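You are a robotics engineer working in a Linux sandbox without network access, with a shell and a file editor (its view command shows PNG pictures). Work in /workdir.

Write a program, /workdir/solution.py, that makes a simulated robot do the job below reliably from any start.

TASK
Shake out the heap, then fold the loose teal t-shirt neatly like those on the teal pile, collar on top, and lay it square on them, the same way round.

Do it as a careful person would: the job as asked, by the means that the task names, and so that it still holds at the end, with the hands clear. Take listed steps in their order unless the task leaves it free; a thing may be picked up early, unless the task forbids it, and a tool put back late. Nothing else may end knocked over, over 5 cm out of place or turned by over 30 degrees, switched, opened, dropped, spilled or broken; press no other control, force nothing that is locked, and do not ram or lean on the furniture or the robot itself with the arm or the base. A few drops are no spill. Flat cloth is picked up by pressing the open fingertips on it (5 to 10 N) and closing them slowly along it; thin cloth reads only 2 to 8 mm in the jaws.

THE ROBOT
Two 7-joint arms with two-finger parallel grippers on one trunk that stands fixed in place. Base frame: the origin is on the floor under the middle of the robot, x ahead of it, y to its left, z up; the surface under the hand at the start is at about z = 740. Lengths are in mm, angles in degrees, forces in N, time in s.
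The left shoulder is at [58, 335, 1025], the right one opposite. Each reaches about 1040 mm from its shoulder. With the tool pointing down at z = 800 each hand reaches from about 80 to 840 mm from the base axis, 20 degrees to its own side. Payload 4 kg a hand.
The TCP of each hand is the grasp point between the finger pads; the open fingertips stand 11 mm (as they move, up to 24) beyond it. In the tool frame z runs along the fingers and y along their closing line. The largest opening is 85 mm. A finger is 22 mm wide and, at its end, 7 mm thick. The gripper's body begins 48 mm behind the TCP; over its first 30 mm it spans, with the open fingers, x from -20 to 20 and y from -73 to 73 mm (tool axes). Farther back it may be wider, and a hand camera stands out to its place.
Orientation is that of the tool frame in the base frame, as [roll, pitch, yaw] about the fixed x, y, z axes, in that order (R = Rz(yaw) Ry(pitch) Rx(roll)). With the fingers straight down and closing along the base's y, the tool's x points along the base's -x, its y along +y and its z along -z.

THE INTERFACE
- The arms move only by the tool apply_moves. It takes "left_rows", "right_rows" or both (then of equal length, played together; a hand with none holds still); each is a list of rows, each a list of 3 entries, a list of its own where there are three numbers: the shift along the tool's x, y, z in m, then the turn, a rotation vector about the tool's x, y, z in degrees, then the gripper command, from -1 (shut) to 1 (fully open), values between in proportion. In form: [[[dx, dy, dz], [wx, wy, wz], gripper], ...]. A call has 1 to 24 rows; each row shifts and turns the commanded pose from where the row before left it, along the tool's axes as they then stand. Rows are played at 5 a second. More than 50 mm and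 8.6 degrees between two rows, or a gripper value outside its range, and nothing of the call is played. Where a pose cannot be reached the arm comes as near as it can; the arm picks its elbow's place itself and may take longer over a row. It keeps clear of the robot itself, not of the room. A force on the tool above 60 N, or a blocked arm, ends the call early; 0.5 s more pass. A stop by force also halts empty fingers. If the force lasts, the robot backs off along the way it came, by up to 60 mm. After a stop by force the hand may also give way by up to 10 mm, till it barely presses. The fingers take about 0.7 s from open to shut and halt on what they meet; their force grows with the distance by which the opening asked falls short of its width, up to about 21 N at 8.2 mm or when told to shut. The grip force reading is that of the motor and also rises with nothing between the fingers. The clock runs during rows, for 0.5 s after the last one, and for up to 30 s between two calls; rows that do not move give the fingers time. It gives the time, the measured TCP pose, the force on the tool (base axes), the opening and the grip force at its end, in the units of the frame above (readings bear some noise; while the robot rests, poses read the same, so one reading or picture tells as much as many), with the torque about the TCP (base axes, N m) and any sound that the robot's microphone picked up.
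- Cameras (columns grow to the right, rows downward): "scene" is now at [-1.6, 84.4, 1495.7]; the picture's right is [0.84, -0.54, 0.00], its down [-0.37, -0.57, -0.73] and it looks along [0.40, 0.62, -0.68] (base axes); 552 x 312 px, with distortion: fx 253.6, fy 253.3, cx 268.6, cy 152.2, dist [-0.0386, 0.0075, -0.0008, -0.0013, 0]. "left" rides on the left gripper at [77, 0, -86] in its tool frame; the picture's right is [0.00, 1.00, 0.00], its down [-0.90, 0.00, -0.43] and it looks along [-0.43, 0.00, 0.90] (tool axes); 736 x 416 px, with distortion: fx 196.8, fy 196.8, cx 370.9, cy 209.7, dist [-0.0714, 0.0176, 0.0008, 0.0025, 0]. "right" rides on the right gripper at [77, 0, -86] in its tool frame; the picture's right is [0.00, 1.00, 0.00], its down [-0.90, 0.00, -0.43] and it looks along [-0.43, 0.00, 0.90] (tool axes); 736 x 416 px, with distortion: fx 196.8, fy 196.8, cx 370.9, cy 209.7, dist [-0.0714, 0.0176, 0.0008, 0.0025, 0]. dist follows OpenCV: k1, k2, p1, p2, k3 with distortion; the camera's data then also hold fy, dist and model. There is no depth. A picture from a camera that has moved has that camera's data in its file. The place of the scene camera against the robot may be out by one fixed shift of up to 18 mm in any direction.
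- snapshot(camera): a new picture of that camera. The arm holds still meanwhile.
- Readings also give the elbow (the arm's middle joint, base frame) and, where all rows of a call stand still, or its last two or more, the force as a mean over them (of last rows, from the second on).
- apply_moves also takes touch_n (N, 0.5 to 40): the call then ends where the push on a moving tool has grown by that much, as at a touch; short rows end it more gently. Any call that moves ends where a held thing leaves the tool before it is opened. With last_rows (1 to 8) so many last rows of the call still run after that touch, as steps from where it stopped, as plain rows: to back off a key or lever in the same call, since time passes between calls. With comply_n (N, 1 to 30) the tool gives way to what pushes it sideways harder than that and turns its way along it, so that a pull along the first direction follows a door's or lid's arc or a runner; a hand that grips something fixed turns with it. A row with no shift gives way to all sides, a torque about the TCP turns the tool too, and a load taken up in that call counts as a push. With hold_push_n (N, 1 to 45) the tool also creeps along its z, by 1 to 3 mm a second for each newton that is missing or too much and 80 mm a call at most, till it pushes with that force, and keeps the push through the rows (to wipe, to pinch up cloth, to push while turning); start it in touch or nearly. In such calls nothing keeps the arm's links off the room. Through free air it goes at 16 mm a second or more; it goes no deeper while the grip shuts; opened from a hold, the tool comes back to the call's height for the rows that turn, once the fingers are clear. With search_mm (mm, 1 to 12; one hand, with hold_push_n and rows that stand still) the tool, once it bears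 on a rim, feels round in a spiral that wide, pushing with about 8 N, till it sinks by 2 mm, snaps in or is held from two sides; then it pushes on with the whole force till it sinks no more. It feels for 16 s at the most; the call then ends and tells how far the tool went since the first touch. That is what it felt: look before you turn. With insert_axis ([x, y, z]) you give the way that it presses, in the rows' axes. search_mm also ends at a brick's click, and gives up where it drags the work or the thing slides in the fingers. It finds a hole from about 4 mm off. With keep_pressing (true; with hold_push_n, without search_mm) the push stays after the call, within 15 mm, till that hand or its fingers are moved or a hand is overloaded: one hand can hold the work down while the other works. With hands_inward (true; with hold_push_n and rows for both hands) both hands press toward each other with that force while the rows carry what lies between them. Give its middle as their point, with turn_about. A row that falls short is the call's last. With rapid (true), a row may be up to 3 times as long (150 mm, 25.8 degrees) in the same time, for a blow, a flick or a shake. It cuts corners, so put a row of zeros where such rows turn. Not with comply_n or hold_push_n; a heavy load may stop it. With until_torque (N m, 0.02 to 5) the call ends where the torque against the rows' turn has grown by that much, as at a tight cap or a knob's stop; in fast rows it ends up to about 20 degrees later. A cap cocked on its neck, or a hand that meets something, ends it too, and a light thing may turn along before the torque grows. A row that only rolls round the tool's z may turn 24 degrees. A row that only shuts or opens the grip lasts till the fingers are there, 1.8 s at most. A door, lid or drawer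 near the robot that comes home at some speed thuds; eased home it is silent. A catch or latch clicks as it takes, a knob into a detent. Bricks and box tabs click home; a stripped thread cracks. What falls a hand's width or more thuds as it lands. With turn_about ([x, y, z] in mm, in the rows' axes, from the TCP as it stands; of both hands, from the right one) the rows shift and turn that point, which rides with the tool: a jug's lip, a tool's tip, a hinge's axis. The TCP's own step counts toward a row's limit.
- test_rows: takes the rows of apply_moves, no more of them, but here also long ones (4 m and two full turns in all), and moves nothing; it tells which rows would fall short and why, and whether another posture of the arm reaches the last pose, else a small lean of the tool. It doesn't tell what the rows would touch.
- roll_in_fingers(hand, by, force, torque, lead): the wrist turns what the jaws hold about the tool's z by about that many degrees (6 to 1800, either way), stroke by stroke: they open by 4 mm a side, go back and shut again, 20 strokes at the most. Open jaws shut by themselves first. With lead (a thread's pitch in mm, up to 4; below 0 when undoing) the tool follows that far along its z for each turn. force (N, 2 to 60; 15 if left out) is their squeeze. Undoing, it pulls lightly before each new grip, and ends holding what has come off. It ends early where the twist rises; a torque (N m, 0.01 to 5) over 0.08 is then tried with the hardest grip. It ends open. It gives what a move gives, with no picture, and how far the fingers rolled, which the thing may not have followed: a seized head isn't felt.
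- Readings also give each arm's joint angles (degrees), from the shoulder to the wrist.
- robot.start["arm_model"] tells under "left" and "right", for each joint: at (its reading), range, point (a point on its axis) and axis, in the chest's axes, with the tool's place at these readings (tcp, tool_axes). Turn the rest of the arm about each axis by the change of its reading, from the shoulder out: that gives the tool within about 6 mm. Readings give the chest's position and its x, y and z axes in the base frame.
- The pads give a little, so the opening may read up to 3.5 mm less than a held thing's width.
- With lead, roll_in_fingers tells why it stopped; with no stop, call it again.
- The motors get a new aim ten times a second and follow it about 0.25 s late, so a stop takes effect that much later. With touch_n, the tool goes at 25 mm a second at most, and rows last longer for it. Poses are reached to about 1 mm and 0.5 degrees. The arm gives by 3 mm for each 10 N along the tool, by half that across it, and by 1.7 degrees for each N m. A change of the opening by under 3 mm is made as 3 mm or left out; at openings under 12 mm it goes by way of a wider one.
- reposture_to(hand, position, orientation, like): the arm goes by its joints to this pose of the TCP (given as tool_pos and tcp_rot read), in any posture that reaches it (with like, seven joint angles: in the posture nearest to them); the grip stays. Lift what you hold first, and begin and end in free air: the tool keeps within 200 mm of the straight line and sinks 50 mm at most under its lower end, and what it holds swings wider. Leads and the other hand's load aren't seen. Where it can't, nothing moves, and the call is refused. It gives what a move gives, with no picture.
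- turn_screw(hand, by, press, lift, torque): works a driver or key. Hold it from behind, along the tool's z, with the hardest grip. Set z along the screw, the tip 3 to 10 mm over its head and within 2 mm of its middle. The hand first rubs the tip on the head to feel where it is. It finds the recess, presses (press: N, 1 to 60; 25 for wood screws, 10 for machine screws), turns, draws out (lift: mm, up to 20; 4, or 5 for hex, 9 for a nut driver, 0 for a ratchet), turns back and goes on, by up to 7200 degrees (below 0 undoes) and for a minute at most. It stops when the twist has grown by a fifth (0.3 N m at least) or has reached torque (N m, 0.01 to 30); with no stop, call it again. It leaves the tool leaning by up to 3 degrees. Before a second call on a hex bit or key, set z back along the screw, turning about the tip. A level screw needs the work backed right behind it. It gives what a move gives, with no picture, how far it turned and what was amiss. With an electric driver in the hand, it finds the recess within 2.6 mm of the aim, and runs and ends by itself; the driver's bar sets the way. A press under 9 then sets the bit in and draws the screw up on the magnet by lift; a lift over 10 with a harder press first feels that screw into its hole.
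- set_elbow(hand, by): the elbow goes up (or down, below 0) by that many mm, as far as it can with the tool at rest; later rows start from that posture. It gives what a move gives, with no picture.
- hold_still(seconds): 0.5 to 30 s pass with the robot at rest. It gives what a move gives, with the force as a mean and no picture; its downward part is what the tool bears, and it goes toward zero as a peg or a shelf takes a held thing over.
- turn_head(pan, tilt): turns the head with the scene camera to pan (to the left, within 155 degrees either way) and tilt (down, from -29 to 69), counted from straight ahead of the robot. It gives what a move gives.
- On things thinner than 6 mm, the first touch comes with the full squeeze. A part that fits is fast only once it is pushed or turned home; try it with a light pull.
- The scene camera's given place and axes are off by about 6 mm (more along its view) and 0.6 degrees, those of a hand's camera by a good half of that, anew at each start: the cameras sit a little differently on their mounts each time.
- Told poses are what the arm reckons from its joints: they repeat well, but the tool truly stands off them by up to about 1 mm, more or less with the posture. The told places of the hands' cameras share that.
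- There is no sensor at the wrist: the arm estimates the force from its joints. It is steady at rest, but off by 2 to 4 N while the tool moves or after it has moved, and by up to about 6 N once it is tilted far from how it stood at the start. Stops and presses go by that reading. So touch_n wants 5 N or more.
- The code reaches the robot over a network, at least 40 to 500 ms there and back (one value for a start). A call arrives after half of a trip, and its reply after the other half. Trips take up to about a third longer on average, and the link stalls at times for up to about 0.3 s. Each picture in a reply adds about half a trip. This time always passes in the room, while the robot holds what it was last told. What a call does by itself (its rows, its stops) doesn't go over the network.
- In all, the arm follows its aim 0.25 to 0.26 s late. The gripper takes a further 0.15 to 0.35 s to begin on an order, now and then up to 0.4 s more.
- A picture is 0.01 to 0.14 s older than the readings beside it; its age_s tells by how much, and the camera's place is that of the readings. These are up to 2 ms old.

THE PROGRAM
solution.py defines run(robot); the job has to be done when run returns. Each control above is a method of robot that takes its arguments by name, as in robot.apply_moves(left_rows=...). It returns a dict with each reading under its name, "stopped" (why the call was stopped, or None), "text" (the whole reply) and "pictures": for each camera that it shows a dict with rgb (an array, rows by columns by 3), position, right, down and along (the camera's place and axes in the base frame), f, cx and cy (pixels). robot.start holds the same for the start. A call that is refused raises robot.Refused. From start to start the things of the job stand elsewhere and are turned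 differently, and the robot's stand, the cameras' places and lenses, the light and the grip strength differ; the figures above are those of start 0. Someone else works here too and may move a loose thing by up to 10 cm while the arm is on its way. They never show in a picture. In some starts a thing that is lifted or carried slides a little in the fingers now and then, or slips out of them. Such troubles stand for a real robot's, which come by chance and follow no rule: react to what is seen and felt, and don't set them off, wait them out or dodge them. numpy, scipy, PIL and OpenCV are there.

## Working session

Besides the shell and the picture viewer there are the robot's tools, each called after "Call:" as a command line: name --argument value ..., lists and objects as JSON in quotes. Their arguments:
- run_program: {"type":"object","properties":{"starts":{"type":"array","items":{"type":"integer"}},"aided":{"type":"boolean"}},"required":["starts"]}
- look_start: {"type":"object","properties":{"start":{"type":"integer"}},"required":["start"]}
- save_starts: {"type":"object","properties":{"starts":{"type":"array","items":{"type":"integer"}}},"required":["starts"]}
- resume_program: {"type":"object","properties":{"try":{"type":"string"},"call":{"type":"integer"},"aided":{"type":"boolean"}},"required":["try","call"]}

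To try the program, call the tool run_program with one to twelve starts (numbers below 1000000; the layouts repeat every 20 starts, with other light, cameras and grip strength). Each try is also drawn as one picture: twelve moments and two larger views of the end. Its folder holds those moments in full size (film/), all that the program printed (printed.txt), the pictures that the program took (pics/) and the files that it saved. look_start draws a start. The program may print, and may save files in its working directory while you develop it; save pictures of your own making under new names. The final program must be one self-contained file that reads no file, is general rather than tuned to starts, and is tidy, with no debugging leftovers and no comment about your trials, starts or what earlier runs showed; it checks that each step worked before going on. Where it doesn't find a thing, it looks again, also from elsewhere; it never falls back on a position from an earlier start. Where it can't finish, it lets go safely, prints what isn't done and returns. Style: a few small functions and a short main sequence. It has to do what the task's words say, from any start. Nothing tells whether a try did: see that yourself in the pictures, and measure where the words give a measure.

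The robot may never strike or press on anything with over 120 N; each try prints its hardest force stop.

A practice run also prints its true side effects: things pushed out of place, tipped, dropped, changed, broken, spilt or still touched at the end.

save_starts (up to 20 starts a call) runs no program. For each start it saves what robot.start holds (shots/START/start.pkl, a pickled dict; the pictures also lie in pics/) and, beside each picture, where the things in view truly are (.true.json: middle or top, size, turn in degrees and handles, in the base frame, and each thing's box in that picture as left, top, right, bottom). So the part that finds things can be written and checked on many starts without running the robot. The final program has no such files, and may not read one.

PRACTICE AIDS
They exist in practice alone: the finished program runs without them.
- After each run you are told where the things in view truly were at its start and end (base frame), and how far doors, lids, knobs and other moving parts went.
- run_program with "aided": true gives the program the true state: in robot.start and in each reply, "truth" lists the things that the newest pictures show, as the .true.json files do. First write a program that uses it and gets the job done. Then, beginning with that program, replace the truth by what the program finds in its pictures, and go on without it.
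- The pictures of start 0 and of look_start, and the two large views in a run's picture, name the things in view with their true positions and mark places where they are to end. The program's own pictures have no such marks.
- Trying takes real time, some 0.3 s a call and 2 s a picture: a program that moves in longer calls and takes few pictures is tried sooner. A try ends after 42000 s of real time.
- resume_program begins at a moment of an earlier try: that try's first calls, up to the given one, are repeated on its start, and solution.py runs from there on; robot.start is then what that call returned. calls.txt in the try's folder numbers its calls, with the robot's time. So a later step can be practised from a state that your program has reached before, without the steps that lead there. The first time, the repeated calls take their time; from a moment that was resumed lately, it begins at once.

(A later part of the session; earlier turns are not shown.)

View /tmp/a.jpg

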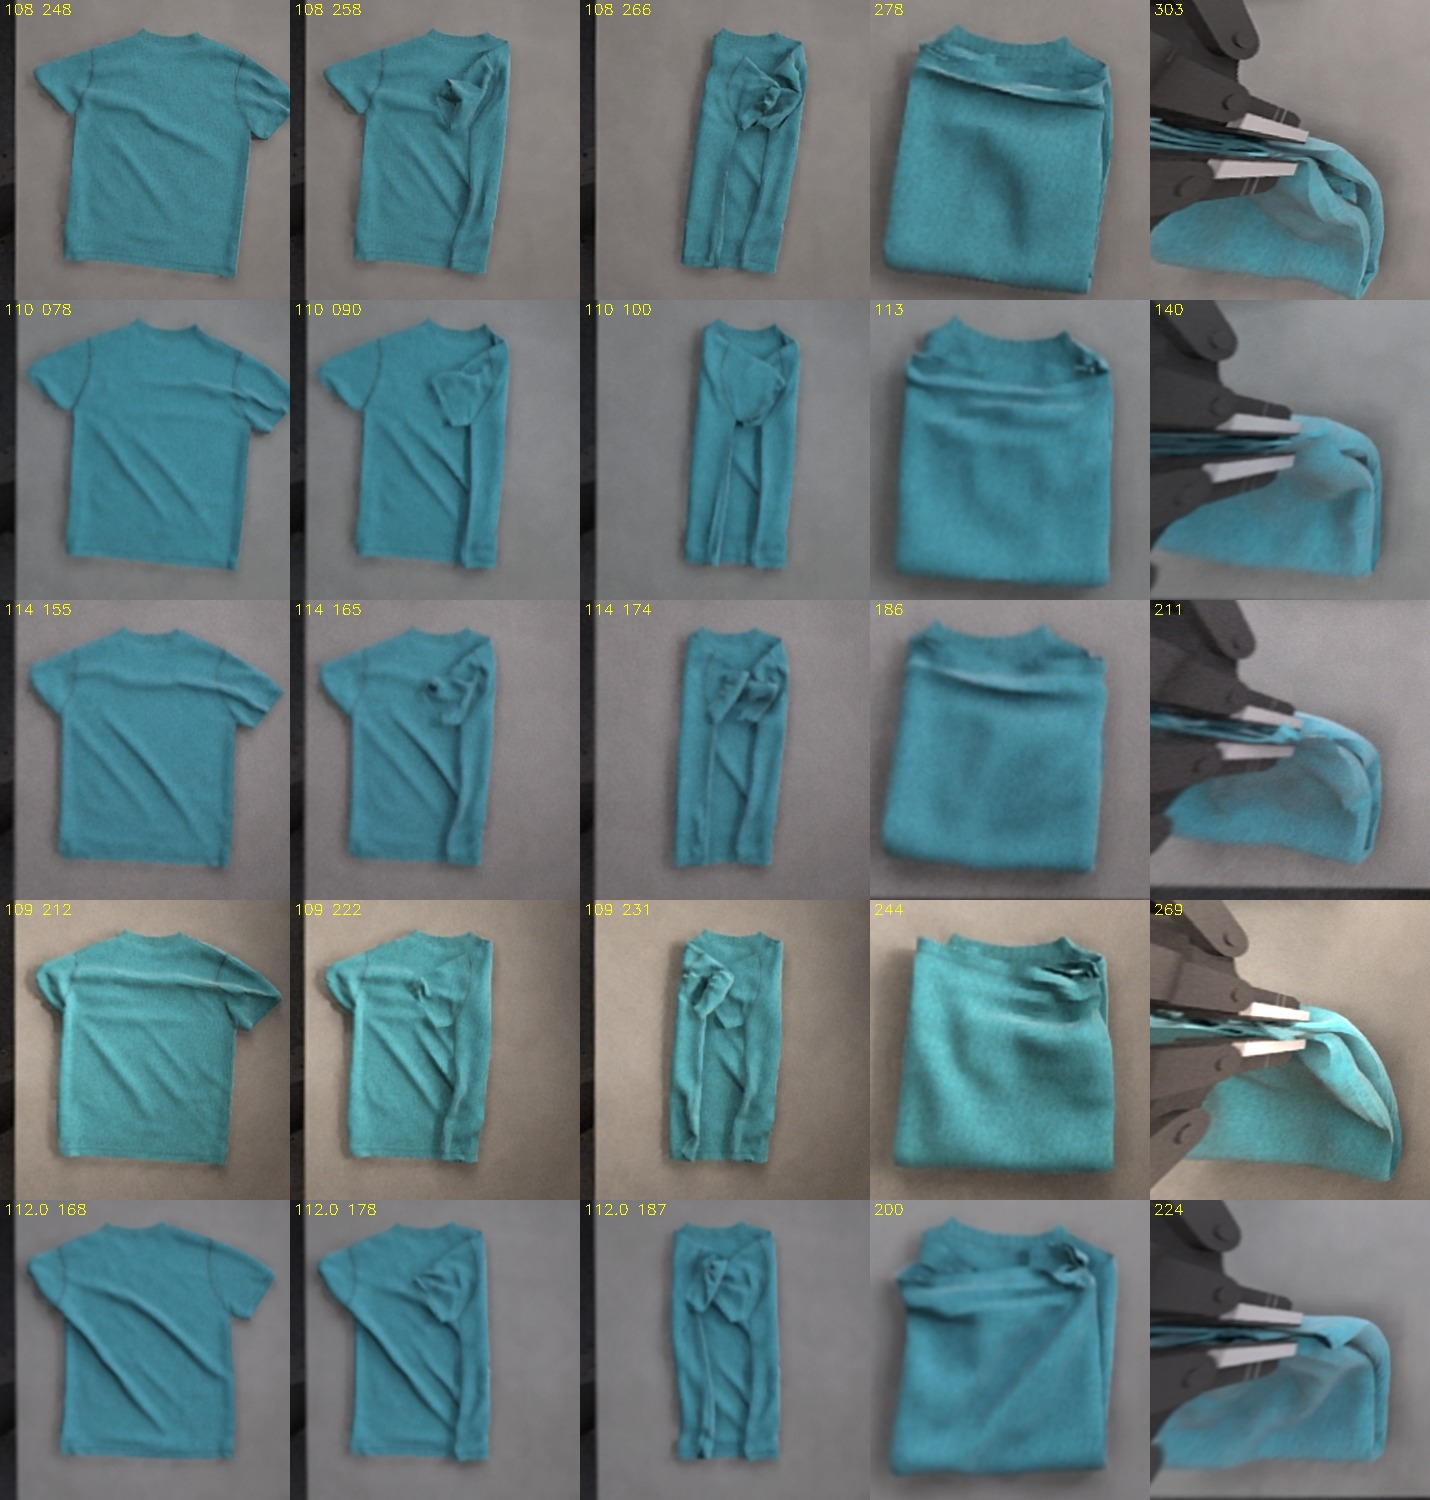

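```bash
cd /workdir; ls; ls dev | head -100; cmp solution.py dev/clean_r020.py && echo same; wc solution.py
```

```text
dev
pics
runs
shots
solution.py
start0
ac.py
ac2.py
args.txt
b.sh
cat.sh
cl.py
clean.py
clean_r018.py
clean_r019.py
clean_r020.py
cloth.py
cr.py
db.py
dq.py
dr.py
dv.py
e1.py
e18.py
e19.py
e2.py
e20.py
ev.py
ev2.py
ev3.py
exp1.py
exp2.py
exp3.py
exp4.py
exp5.py
fake.py
fin.py
fs.py
geo.py
hook.py
hp.py
hq.py
jit.py
kin.py
lb.py
ln.py
ls.py
lt.py
lt2.py
lv.py
main.py
main_r010.py
main_r012.py
main_r013.py
main_r014.py
main_r015.py
main_r016.py
main_r017.py
main_r018.py
main_r019.py
main_r020.py
main_v0.py
me.py
mf.py
mk.py
ms.py
nm.py
ob.py
ov.py
ov0.jpg
ov1.jpg
ov2.jpg
ov3.jpg
par.log
pk.py
po.py
pv.py
pw.py
r.sh
raw.py
rel.py
rel2.py
rig.py
ro.py
rp.py
sa.py
sc.py
sd.py
se.py
sf.py
sg.py
sim.py
sl.py
sp.py
sq.py
st.py
st2.py
st3.py
strip.py
sv.py
t.jpg
t1.py
t2.py
t3.py
t4.py
t5.py
same
  980  6483 47916 solution.py
```

```bash
cd /workdir; sed -n 1,420p dev/main.py
```

```text
"""Shakes out a t-shirt, folds it and lays it on the pile of folded ones.

The shirt is lifted, shaken and laid down until it lies flat on its front. Its sides are folded in and its hem up.
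The pile is slid into reach of both hands, the shirt is laid on it, turned over, and the pile is slid back.
Lengths are in mm, angles in degrees; a pose is (x, y, angle) on the table.
"""
import cv2
import numpy as np
from numpy.linalg import norm
from scipy.interpolate import CubicHermiteSpline
from scipy.spatial.transform import Rotation

HANDS = ('left', 'right')
SHOULDER = {'left': np.array([58., 335., 1025.]), 'right': np.array([58., -335., 1025.])}
UPPER_ARM, FOREARM, HAND = 421, 314, 325       # HAND: from the wrist to the fingertips
ELBOW_WAY = np.array([-.08, .22, 1])           # the elbows stand up and a little to the left
ROOM = np.array([88] * 9 + [78, 66, 57, 52])   # wanted round the points of an arm's skeleton
DOWN = Rotation.from_euler('xyz', [180, 0, 180], degrees=True)
TABLE = 740.5
MIDDLE = 192                                   # y of the work spot, which both hands reach
MARGIN = 147                                   # from the pile's middle to where other things may begin
CELL, CORNER = 2.5, np.array([200., -180.])    # grid of the top views


def mirrored(half):
    return np.array(half + [(x, -y) for x, y in half[::-1]], float)


# Outlines of the shirt: x runs from the hem to the collar, y across.
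SHIRT = mirrored([(0, 174), (288, 174), (280, 215), (358, 268), (432, 145), (472, 55), (460, 25)])
BODY = mirrored([(0, 125), (30, 156), (288, 160), (348, 235), (428, 135), (468, 55), (458, 25)])
TRUNK, YOKE = mirrored([(0, 174), (220, 174)]), BODY[BODY[:, 0] > 300]
STRIP = mirrored([(0, 100), (450, 104), (472, 55), (460, 25)])
PACKET = mirrored([(-120, 60), (-114, 93), (-20, 104), (90, 103), (104, 85), (113, 55)])
LENGTH, WIDTH, PILE_HEIGHT = 236, 208, 41
COLLAR = 464                                   # mean x of the collar end
HEM_GOAL = 451                                 # x to which the hem is folded up
NIP = 30                                       # how much of an edge a pinch gathers
LAST_RETRY, LAST_LAY = 1100, 1450              # times after which no fresh attempt, and no lay, is begun


class Trouble(Exception):
    """A step cannot be done."""


def unit(vector):
    return vector / np.maximum(norm(vector, axis=-1, keepdims=True), 1e-9)


def heading(vector):
    return np.degrees(np.arctan2(vector[1], vector[0]))


def turned(points, angle):
    c, s = np.cos(np.radians(angle)), np.sin(np.radians(angle))
    return np.asarray(points, float) @ np.array([[c, s], [-s, c]])


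def placed(points, pose):
    return turned(points, pose[2]) + pose[:2]


def local(points, pose):
    return turned(points - pose[:2], -pose[2])


# ---------------------------------------------------------------- arms

def finger_length(opening):
    """How far the fingertips stand beyond the TCP."""
    return np.sqrt(57.15 ** 2 - (opening / 2 - 5) ** 2) - 33.15


def pointing(leans):
    """The way the fingers point. A lean is a level vector, as long as the tilt in degrees."""
    tilt = np.radians(norm(leans, axis=1, keepdims=True))
    return np.hstack([np.radians(leans) * np.sinc(tilt / np.pi), -np.cos(tilt)])


def level(angles):
    return np.stack([np.cos(np.radians(angles)), np.sin(np.radians(angles))], axis=-1)


def strain(hand, tip, leans):
    """How awkward it is for an arm to reach a point with each of some leans."""
    wrists = tip - HAND * pointing(leans) - SHOULDER[hand]
    cramped = 340 + max(wrists[:, 2].max(), 0) / 4 - norm(wrists[:, :2], axis=1)
    return (np.radians(norm(leans, axis=1)) ** 2 + (np.maximum(norm(wrists, axis=1) - 665, 0) / 45) ** 2
            + (np.maximum(cramped, 0) / 130) ** 2)


def easy_lean(hand, tip):
    leans = np.arange(-35, 66, .25)[:, None] * unit(tip[:2] - SHOULDER[hand][:2])
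    return leans[np.argmin(strain(hand, tip[:3], leans))]


def skeleton(hand, tip, yaws, leans):
    """Points along an arm with its elbow up, and its camera, for each yaw and lean."""
    wrist, palm = tip - HAND * pointing(leans), tip - 110 * pointing(leans)
    out, far = unit(wrist - SHOULDER[hand]), norm(wrist - SHOULDER[hand], axis=1, keepdims=True)
    along = np.minimum((far ** 2 + UPPER_ARM ** 2 - FOREARM ** 2) / (2 * far), UPPER_ARM)
    up = unit(ELBOW_WAY - out * (out @ ELBOW_WAY)[:, None])
    elbow = SHOULDER[hand] + along * out + np.sqrt(UPPER_ARM ** 2 - along ** 2) * up
    camera = palm - np.pad(77 * level(yaws), ((0, 0), (0, 1)))
    return np.stack([*np.linspace(SHOULDER[hand], elbow, 5), *np.linspace(elbow, wrist, 5)[1:],
                     *np.linspace(wrist, palm, 4)[1:], camera], axis=1)


def postures(choices):
    """Of each hand's (tip, yaws, leans, costs) the yaw and lean that keep the arms apart, and the cost."""
    bones = {hand: skeleton(hand, *choice[:3]) for hand, choice in choices.items()}
    costs = {hand: strain(hand, tip, leans) + cost for hand, (tip, _, leans, cost) in choices.items()}
    picks, crowding = {hand: np.argmin(cost) for hand, cost in costs.items()}, 0
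    for softness in (160, 70, 40) if len(choices) == 2 else ():
        for hand, other in (HANDS, HANDS[::-1]):
            gaps = norm(bones[hand][:, :, None] - bones[other][picks[other]], axis=3) - ROOM - ROOM[:, None]
            crowded = (np.minimum(gaps.min((1, 2)), 0) / softness) ** 2
            picks[hand] = np.argmin(costs[hand] + crowded)
            crowding = crowded[picks[hand]]
        if crowding == 0:
            break
    return ({hand: (choices[hand][1][i], choices[hand][2][i]) for hand, i in picks.items()},
            crowding + sum(costs[hand][i] for hand, i in picks.items()))


def spot(hand, xy, height, yaw=-180, opening=0, lean=None):
    """A waypoint: fingertip place, yaw, opening, and lean beyond the easy one."""
    tip = np.array([*xy, TABLE + height])
    bearing = heading(tip - SHOULDER[hand])
    extra = (0, 0) if lean is None else lean - easy_lean(hand, tip)
    return np.array([*tip, np.clip(yaw, bearing - 340, bearing - 20), opening, *extra])


def shifted(way, xy=(0, 0), up=0, opening=None):
    way = way + [*xy, up, 0, 0, 0, 0]
    way[4] = way[4] if opening is None else opening
    return way


def clear_of(hand, way):
    """A waypoint above another one, and off to the hand's own side."""
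    return shifted(way, (0, 70 if hand == 'left' else -70), 125)


def tool_pose(hand, way):
    lean = easy_lean(hand, way) + way[5:]
    turn = (Rotation.from_rotvec([lean[1], -lean[0], 0], degrees=True)
            * Rotation.from_euler('z', way[3], degrees=True) * DOWN)
    return way[:3] - turn.apply([0, 0, finger_length(way[4])]), turn


class Arms:
    """Plays waypoints on both arms and keeps track of the commanded poses."""

    def __init__(self, robot):
        self.robot, self.state = robot, robot.start
        self.aim = {hand: self.measured(hand, -160, 85) for hand in HANDS}

    def measured(self, hand, near_yaw, opening):
        turn = Rotation.from_euler('xyz', self.state[hand + '_tcp_rot'], degrees=True)
        axis = turn.apply([0, 0, 1.])
        lean = unit(axis[:2]) * np.degrees(np.arccos(np.clip(-axis[2], -1, 1)))
        upright = Rotation.from_rotvec([-lean[1], lean[0], 0], degrees=True) * turn * DOWN.inv()
        yaw = (upright.as_rotvec(degrees=True)[2] - near_yaw + 180) % 360 - 180 + near_yaw
        tip = self.state[hand + '_tool_pos'] + axis * finger_length(opening)
        return np.array([*tip, yaw, opening, *(lean - easy_lean(hand, tip))])

    def holding(self, hands=HANDS, least=0.8):
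        return all(self.state[hand + '_grip_width'] > least for hand in hands)

    def may_retry(self):
        return self.state['time'] < LAST_RETRY

    def push(self, hand):
        return self.state[hand + '_wrist_force'][2]

    def tips(self):
        """Where the left and the right fingertips are: x, y and height."""
        return np.array([self.aim[hand][:3] - (0, 0, TABLE) for hand in HANDS])

    def raise_elbows(self):
        """Brings elbows that have drifted to one side back over their arms."""
        for hand in HANDS * 2:
            elbow, tip = self.state[hand + '_elbow'] - SHOULDER[hand], self.aim[hand][:3] - SHOULDER[hand]
            if abs(turned(elbow[:2], -heading(tip))[1]) > 55:
                self.state = self.robot.set_elbow(hand=hand, by=100)

    def rows(self, hand, start, end, count):
        ways = np.linspace(start, end, count + 1)
        poses = [tool_pose(hand, way) for way in ways]
        return [[(turn.inv().apply(there - here) / 1000).round(6).tolist(),
                 (turn.inv() * next_turn).as_rotvec(degrees=True).round(4).tolist(),
                 float(np.clip(way[4] / 42.5 - 1, -1, 1))]
                for (here, turn), (there, next_turn), way in zip(poses, poses[1:], ways[1:])]

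    def plan(self, ways, step, grip_step):
        """The rows that lead through the waypoints, with the aims after each."""
        at, plan = self.aim, []
        limits = np.array([step / 1000, 12 if step > 49 else 8.4])
        for ends in zip(*ways.values()):
            ends = dict(zip(ways, ends))
            count, need = 0, max(1, *(abs(ends[h][4] - at[h][4]) / grip_step for h in ways))
            while need > count:
                count = int(np.ceil(need))
                rows = {h: self.rows(h, at[h], ends[h], count) for h in ways}
                need = count * max((norm(row[:2], axis=1) / limits).max() for h in ways for row in rows[h])
            plan += [{h: (rows[h][i], at[h] + (ends[h] - at[h]) * (i + 1) / count) for h in ways}
                     for i in range(count)]
            at = ends
        return plan

    def move(self, ways, step=80, grip_step=85, **options):
        """Moves hands together through their waypoints; tells whether nothing stopped them."""
        if step > 49:
            options['rapid'] = True
        plan = self.plan(ways, step, grip_step)
        while plan:
            part, plan = plan[:24], plan[24:]
            self.state = self.robot.apply_moves(**{h + '_rows': [p[h][0] for p in part] for h in ways}, **options)
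            for hand in ways:
                aim = part[-1][hand][1]
                now = self.measured(hand, aim[3], aim[4])
                resting = aim[2] < TABLE + 25 and norm(now[:4] - aim[:4]) < 9
                self.aim[hand] = aim if resting and not self.state['stopped'] else now
            if self.state['stopped']:
                return False
        return True

    def reach(self, ways, **options):
        """As move, but tries once more after a stop; tells whether the hands got there."""
        if not self.move(ways, **options):
            self.move({hand: way[-1:] for hand, way in ways.items()}, **options)
        return all(norm(self.aim[hand][:3] - way[-1][:3]) < 12 for hand, way in ways.items())


# ---------------------------------------------------------------- seeing

def top_view(picture, height):
    """The picture as seen from straight above, on a level plane; rows run along y."""
    x, y = np.meshgrid(np.arange(350) * CELL + CORNER[0], np.arange(560) * CELL + CORNER[1])
    rays = np.dstack([x, y, np.full(x.shape, TABLE + height)]) - picture['position']
    depth = np.maximum(rays @ picture['along'], 1)
    u, v = rays @ picture['right'] / depth, rays @ picture['down'] / depth
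    k1, k2, p1, p2, k3 = picture['dist']
    r2 = u * u + v * v
    gain = 1 + r2 * (k1 + r2 * (k2 + r2 * k3))
    cols = (u * gain + 2 * p1 * u * v + p2 * (r2 + 2 * u * u)) * picture['f'] + picture['cx']
    rows = (v * gain + 2 * p2 * u * v + p1 * (r2 + 2 * v * v)) * picture['fy'] + picture['cy']
    return cv2.remap(picture['rgb'], np.float32(cols), np.float32(rows), cv2.INTER_LINEAR)


def disc(radius):
    size = 2 * round(radius / CELL) + 1
    return cv2.getStructuringElement(cv2.MORPH_ELLIPSE, (size, size))


def outlines(mask):
    return cv2.findContours(mask, cv2.RETR_EXTERNAL, cv2.CHAIN_APPROX_NONE)[0]


def points_of(mask):
    return np.argwhere(mask)[:, ::-1] * CELL + CORNER


def main_cluster(mask):
    """The largest group of marks that lie close together."""
    labels = cv2.connectedComponents(cv2.dilate(mask, disc(10)))[1] * mask
    return labels == np.argmax(np.bincount(labels.ravel(), minlength=2)[1:]) + 1


class Patch:
    """One piece of teal cloth in a top view: its rim, its inside and its print, as points."""

    def __init__(self, contour, printed):
        mask = cv2.drawContours(np.zeros(printed.shape, np.uint8), [contour], 0, 1, -1)
        self.rim = max(outlines(mask), key=len)[:, 0] * CELL + CORNER
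        self.inside = points_of(mask)
        self.print = points_of(main_cluster(cv2.erode(mask, disc(8)) & printed))
        self.centre = self.inside.mean(0)
        self.area = len(self.inside) * CELL ** 2
        self.face_up = len(self.print) * CELL ** 2 > 700

    def corner(self, near, outward):
        """The point of the rim around a place that juts out farthest in a direction."""
        away = norm(self.rim - near, axis=1)
        jut = self.rim @ unit(outward) - 0.25 * away
        return self.rim[np.argmax(np.where(away < max(60, away.min() + 15), jut, -np.inf))]

    def inward(self, point):
        return unit(self.inside[norm(self.inside - point, axis=1) < 45].mean(0) - point)

    def sides(self, pose, x):
        """The least and the greatest y of the rim around an x, in the frame of a pose."""
        rim = local(self.rim, pose)
        away = np.abs(rim[:, 0] - x)
        return np.percentile(rim[away < away.min() + 15, 1], [15, 85])

    def ends(self, pose, way, places):
        """The x of the hem end (way -1) or the collar end (1) at some y, in the frame of a pose."""
        rim = local(self.rim, pose)
        return np.array([rim[np.argmax(way * rim[:, 0] - 10 * np.maximum(np.abs(rim[:, 1] - y) - 5, 0)), 0]
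                         for y in places])


def colours(picture, height):
    """The masks of what is teal and of what is light in the top view of a picture; its commonest hue is grey."""
    view = cv2.GaussianBlur(top_view(picture, height).astype(np.float32), (0, 0), 0.8)
    seen = view[view.min(2) > 30]
    red, green, blue = cv2.split(view / np.median(seen / seen.mean(1, keepdims=True), axis=0))
    cyan = (green + blue) / 2
    teal = cv2.morphologyEx(np.uint8(cyan - red > 0.26 * cyan + 4), cv2.MORPH_OPEN, disc(3))
    return teal, (teal == 0) & (red > (1.4 * np.median(red[teal > 0]) if teal.any() else 255))


def patches(picture, height=3, folded=False, least=-np.inf, most=np.inf):
    """The teal things between two y. The print of a folded shirt runs to its edge, so its hull is taken."""
    teal, printed = colours(picture, height)
    y = np.arange(len(teal)) * CELL + CORNER[1]
    teal[(y < least) | (y > most)] = 0
    teal = cv2.morphologyEx(teal, cv2.MORPH_CLOSE, disc(8))
    found = [c for c in outlines(teal) if cv2.contourArea(c) * CELL ** 2 > 9000]
    return [Patch(cv2.convexHull(c) if folded else c, printed) for c in found]


def roughness(picture, height):
    """How much the shade of the cloth varies from place to place; ridges and bunches raise it."""
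    cloth = np.float32(cv2.erode(colours(picture, height)[0], disc(7)))
    shade = np.log(top_view(picture, height)[..., 1:].sum(2, dtype=np.float32) + 2) * cloth
    fine, coarse = (cv2.GaussianBlur(shade, (0, 0), blur) / (cv2.GaussianBlur(cloth, (0, 0), blur) + 1e-6)
                    for blur in (0.8, 6))
    return (fine - coarse)[cloth > 0].std()


def distance_map(outline):
    """Distance from an outline, above zero outside of it, on a grid of 2 mm round the origin."""
    mask = cv2.fillPoly(np.zeros((800, 800), np.uint8), [np.int32(np.round(outline / 2 + 400))], 1)
    return 2 * (cv2.distanceTransform(1 - mask, cv2.DIST_L2, 5) - cv2.distanceTransform(mask, cv2.DIST_L2, 5))


def read_map(grid, points):
    index = np.clip(np.int32(points / 2 + 400.5), 0, 799)
    return grid[index[..., 1], index[..., 0]]


def fit(patch, outline, guess=None):
    """The pose (x, y, angle) at which an outline follows most of a patch's rim, and that share."""
    gaps = distance_map(outline)
    middle = np.argwhere(gaps < 0)[:, ::-1].mean(0) * 2 - 800
    rim = patch.rim[::max(1, len(patch.rim) // 150)]
    centre, angle = (patch.centre, 0) if guess is None else (placed(middle, guess), guess[2])
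    for step, turns in ((16, np.arange(0, 360, 5) if guess is None else np.arange(-15, 16, 5)),
                        (5, np.arange(-6, 7, 1.5)), (1.5, np.arange(-2, 2.1, .5))):
        reward = np.exp(-(gaps / (9 + step)) ** 2) - np.clip(gaps / 60 - .15, 0, .6)
        shifts = np.mgrid[-5:6, -5:6].reshape(2, -1).T * step
        scores = np.array([read_map(reward, turned(rim - centre - shifts[:, None], -angle - turn) + middle).mean(1)
                           for turn in turns])
        i, j = np.unravel_index(np.argmax(scores), scores.shape)
        centre, angle = centre + shifts[j], angle + turns[i]
    return np.array([*(centre - turned(middle, angle)), (angle + 180) % 360 - 180]), scores.max()


def misfit(patch, outline, pose):
    """How far a patch sticks out of an outline, and how far it falls short of it."""
    edge = np.concatenate([np.linspace(a, b, 12) for a, b in zip(outline, np.roll(outline, 1, 0))])
    return (read_map(distance_map(outline), local(patch.rim, pose)).max(),
            read_map(distance_map(local(patch.rim, pose)), edge).max())


def look(arms, over=(480, 230), height=500):
    """Takes the hands out of the way and a picture from above with the left one."""
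    arms.reach({'left': [spot('left', over, height, -180, 85)],
                'right': [spot('right', (520, min(over[1] - 330, -130)), 230, -180, 85)]})
    arms.raise_elbows()
    return arms.robot.snapshot(camera='left')['pictures']['left']


def look_closely(arms, pose, height, most=np.inf):
    """The folded thing that lies nearest to a pose, or None, and the picture of it."""
    picture = look(arms, pose[:2] - (35, 0), 330)
    found = patches(picture, height, True, most=most)
    return min(found, key=lambda patch: norm(patch.centre - pose[:2]), default=None), picture


def pile_pose(patch):
    """The pose of a folded shirt, its angle toward the collar; the print lies by the fold."""
    toward = heading(patch.centre - patch.print.mean(0))
    return fit(patch, PACKET, np.array([*patch.centre, toward]))[0]


def find_pile(arms, near=None, least=-np.inf, height=PILE_HEIGHT - 8):
    """The pose of the teal thing that is most like a folded shirt with its print up, or None."""
    views = [((470, 520), 500), ((420, 680), 450), ((520, 300), 500)]
    for over, above in views if near is None else [(near[:2] - (25, 0), 330)] + views:
        found = [(p, pile_pose(p)) for p in patches(look(arms, over, above), height, True, least) if p.face_up]
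        found = [(sum(misfit(p, PACKET, pose)), pose, p) for p, pose in found]
        error, pose, patch = min(found, key=lambda f: f[0], default=(np.inf, None, None))
        if error < 70:
            note('pile', patch, pose, PACKET, z=height, error=error)
            return pose
    return None


def find_shirt(arms, pile, height=3):
    """The largest teal thing to the right of the pile, or anywhere while the pile is not known."""
    for over in ((480, 230), (420, 150), (560, 400)):
        found = patches(look(arms, over), height, most=np.inf if pile is None else pile[1] - MARGIN + 12)
        if found:
            return max(found, key=lambda patch: patch.area)
    raise Trouble('the loose shirt is not to be seen')


# ---------------------------------------------------------------- handling cloth

def square_on(edges, yaws):
    """Postures near given yaws in which level fingertips close across each (edge, inward), and their cost."""
    choices = {}
    for hand, (edge, inward), liked in zip(HANDS, edges, yaws):
        yaw, tilt = np.mgrid[-330:-29:5, -44:33:4].reshape(2, -1)
        yaw = yaw + heading(edge - SHOULDER[hand][:2])
        choices[hand] = (np.array([*(edge + 20 * inward), TABLE]), yaw, tilt[:, None] * level(yaw),
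```

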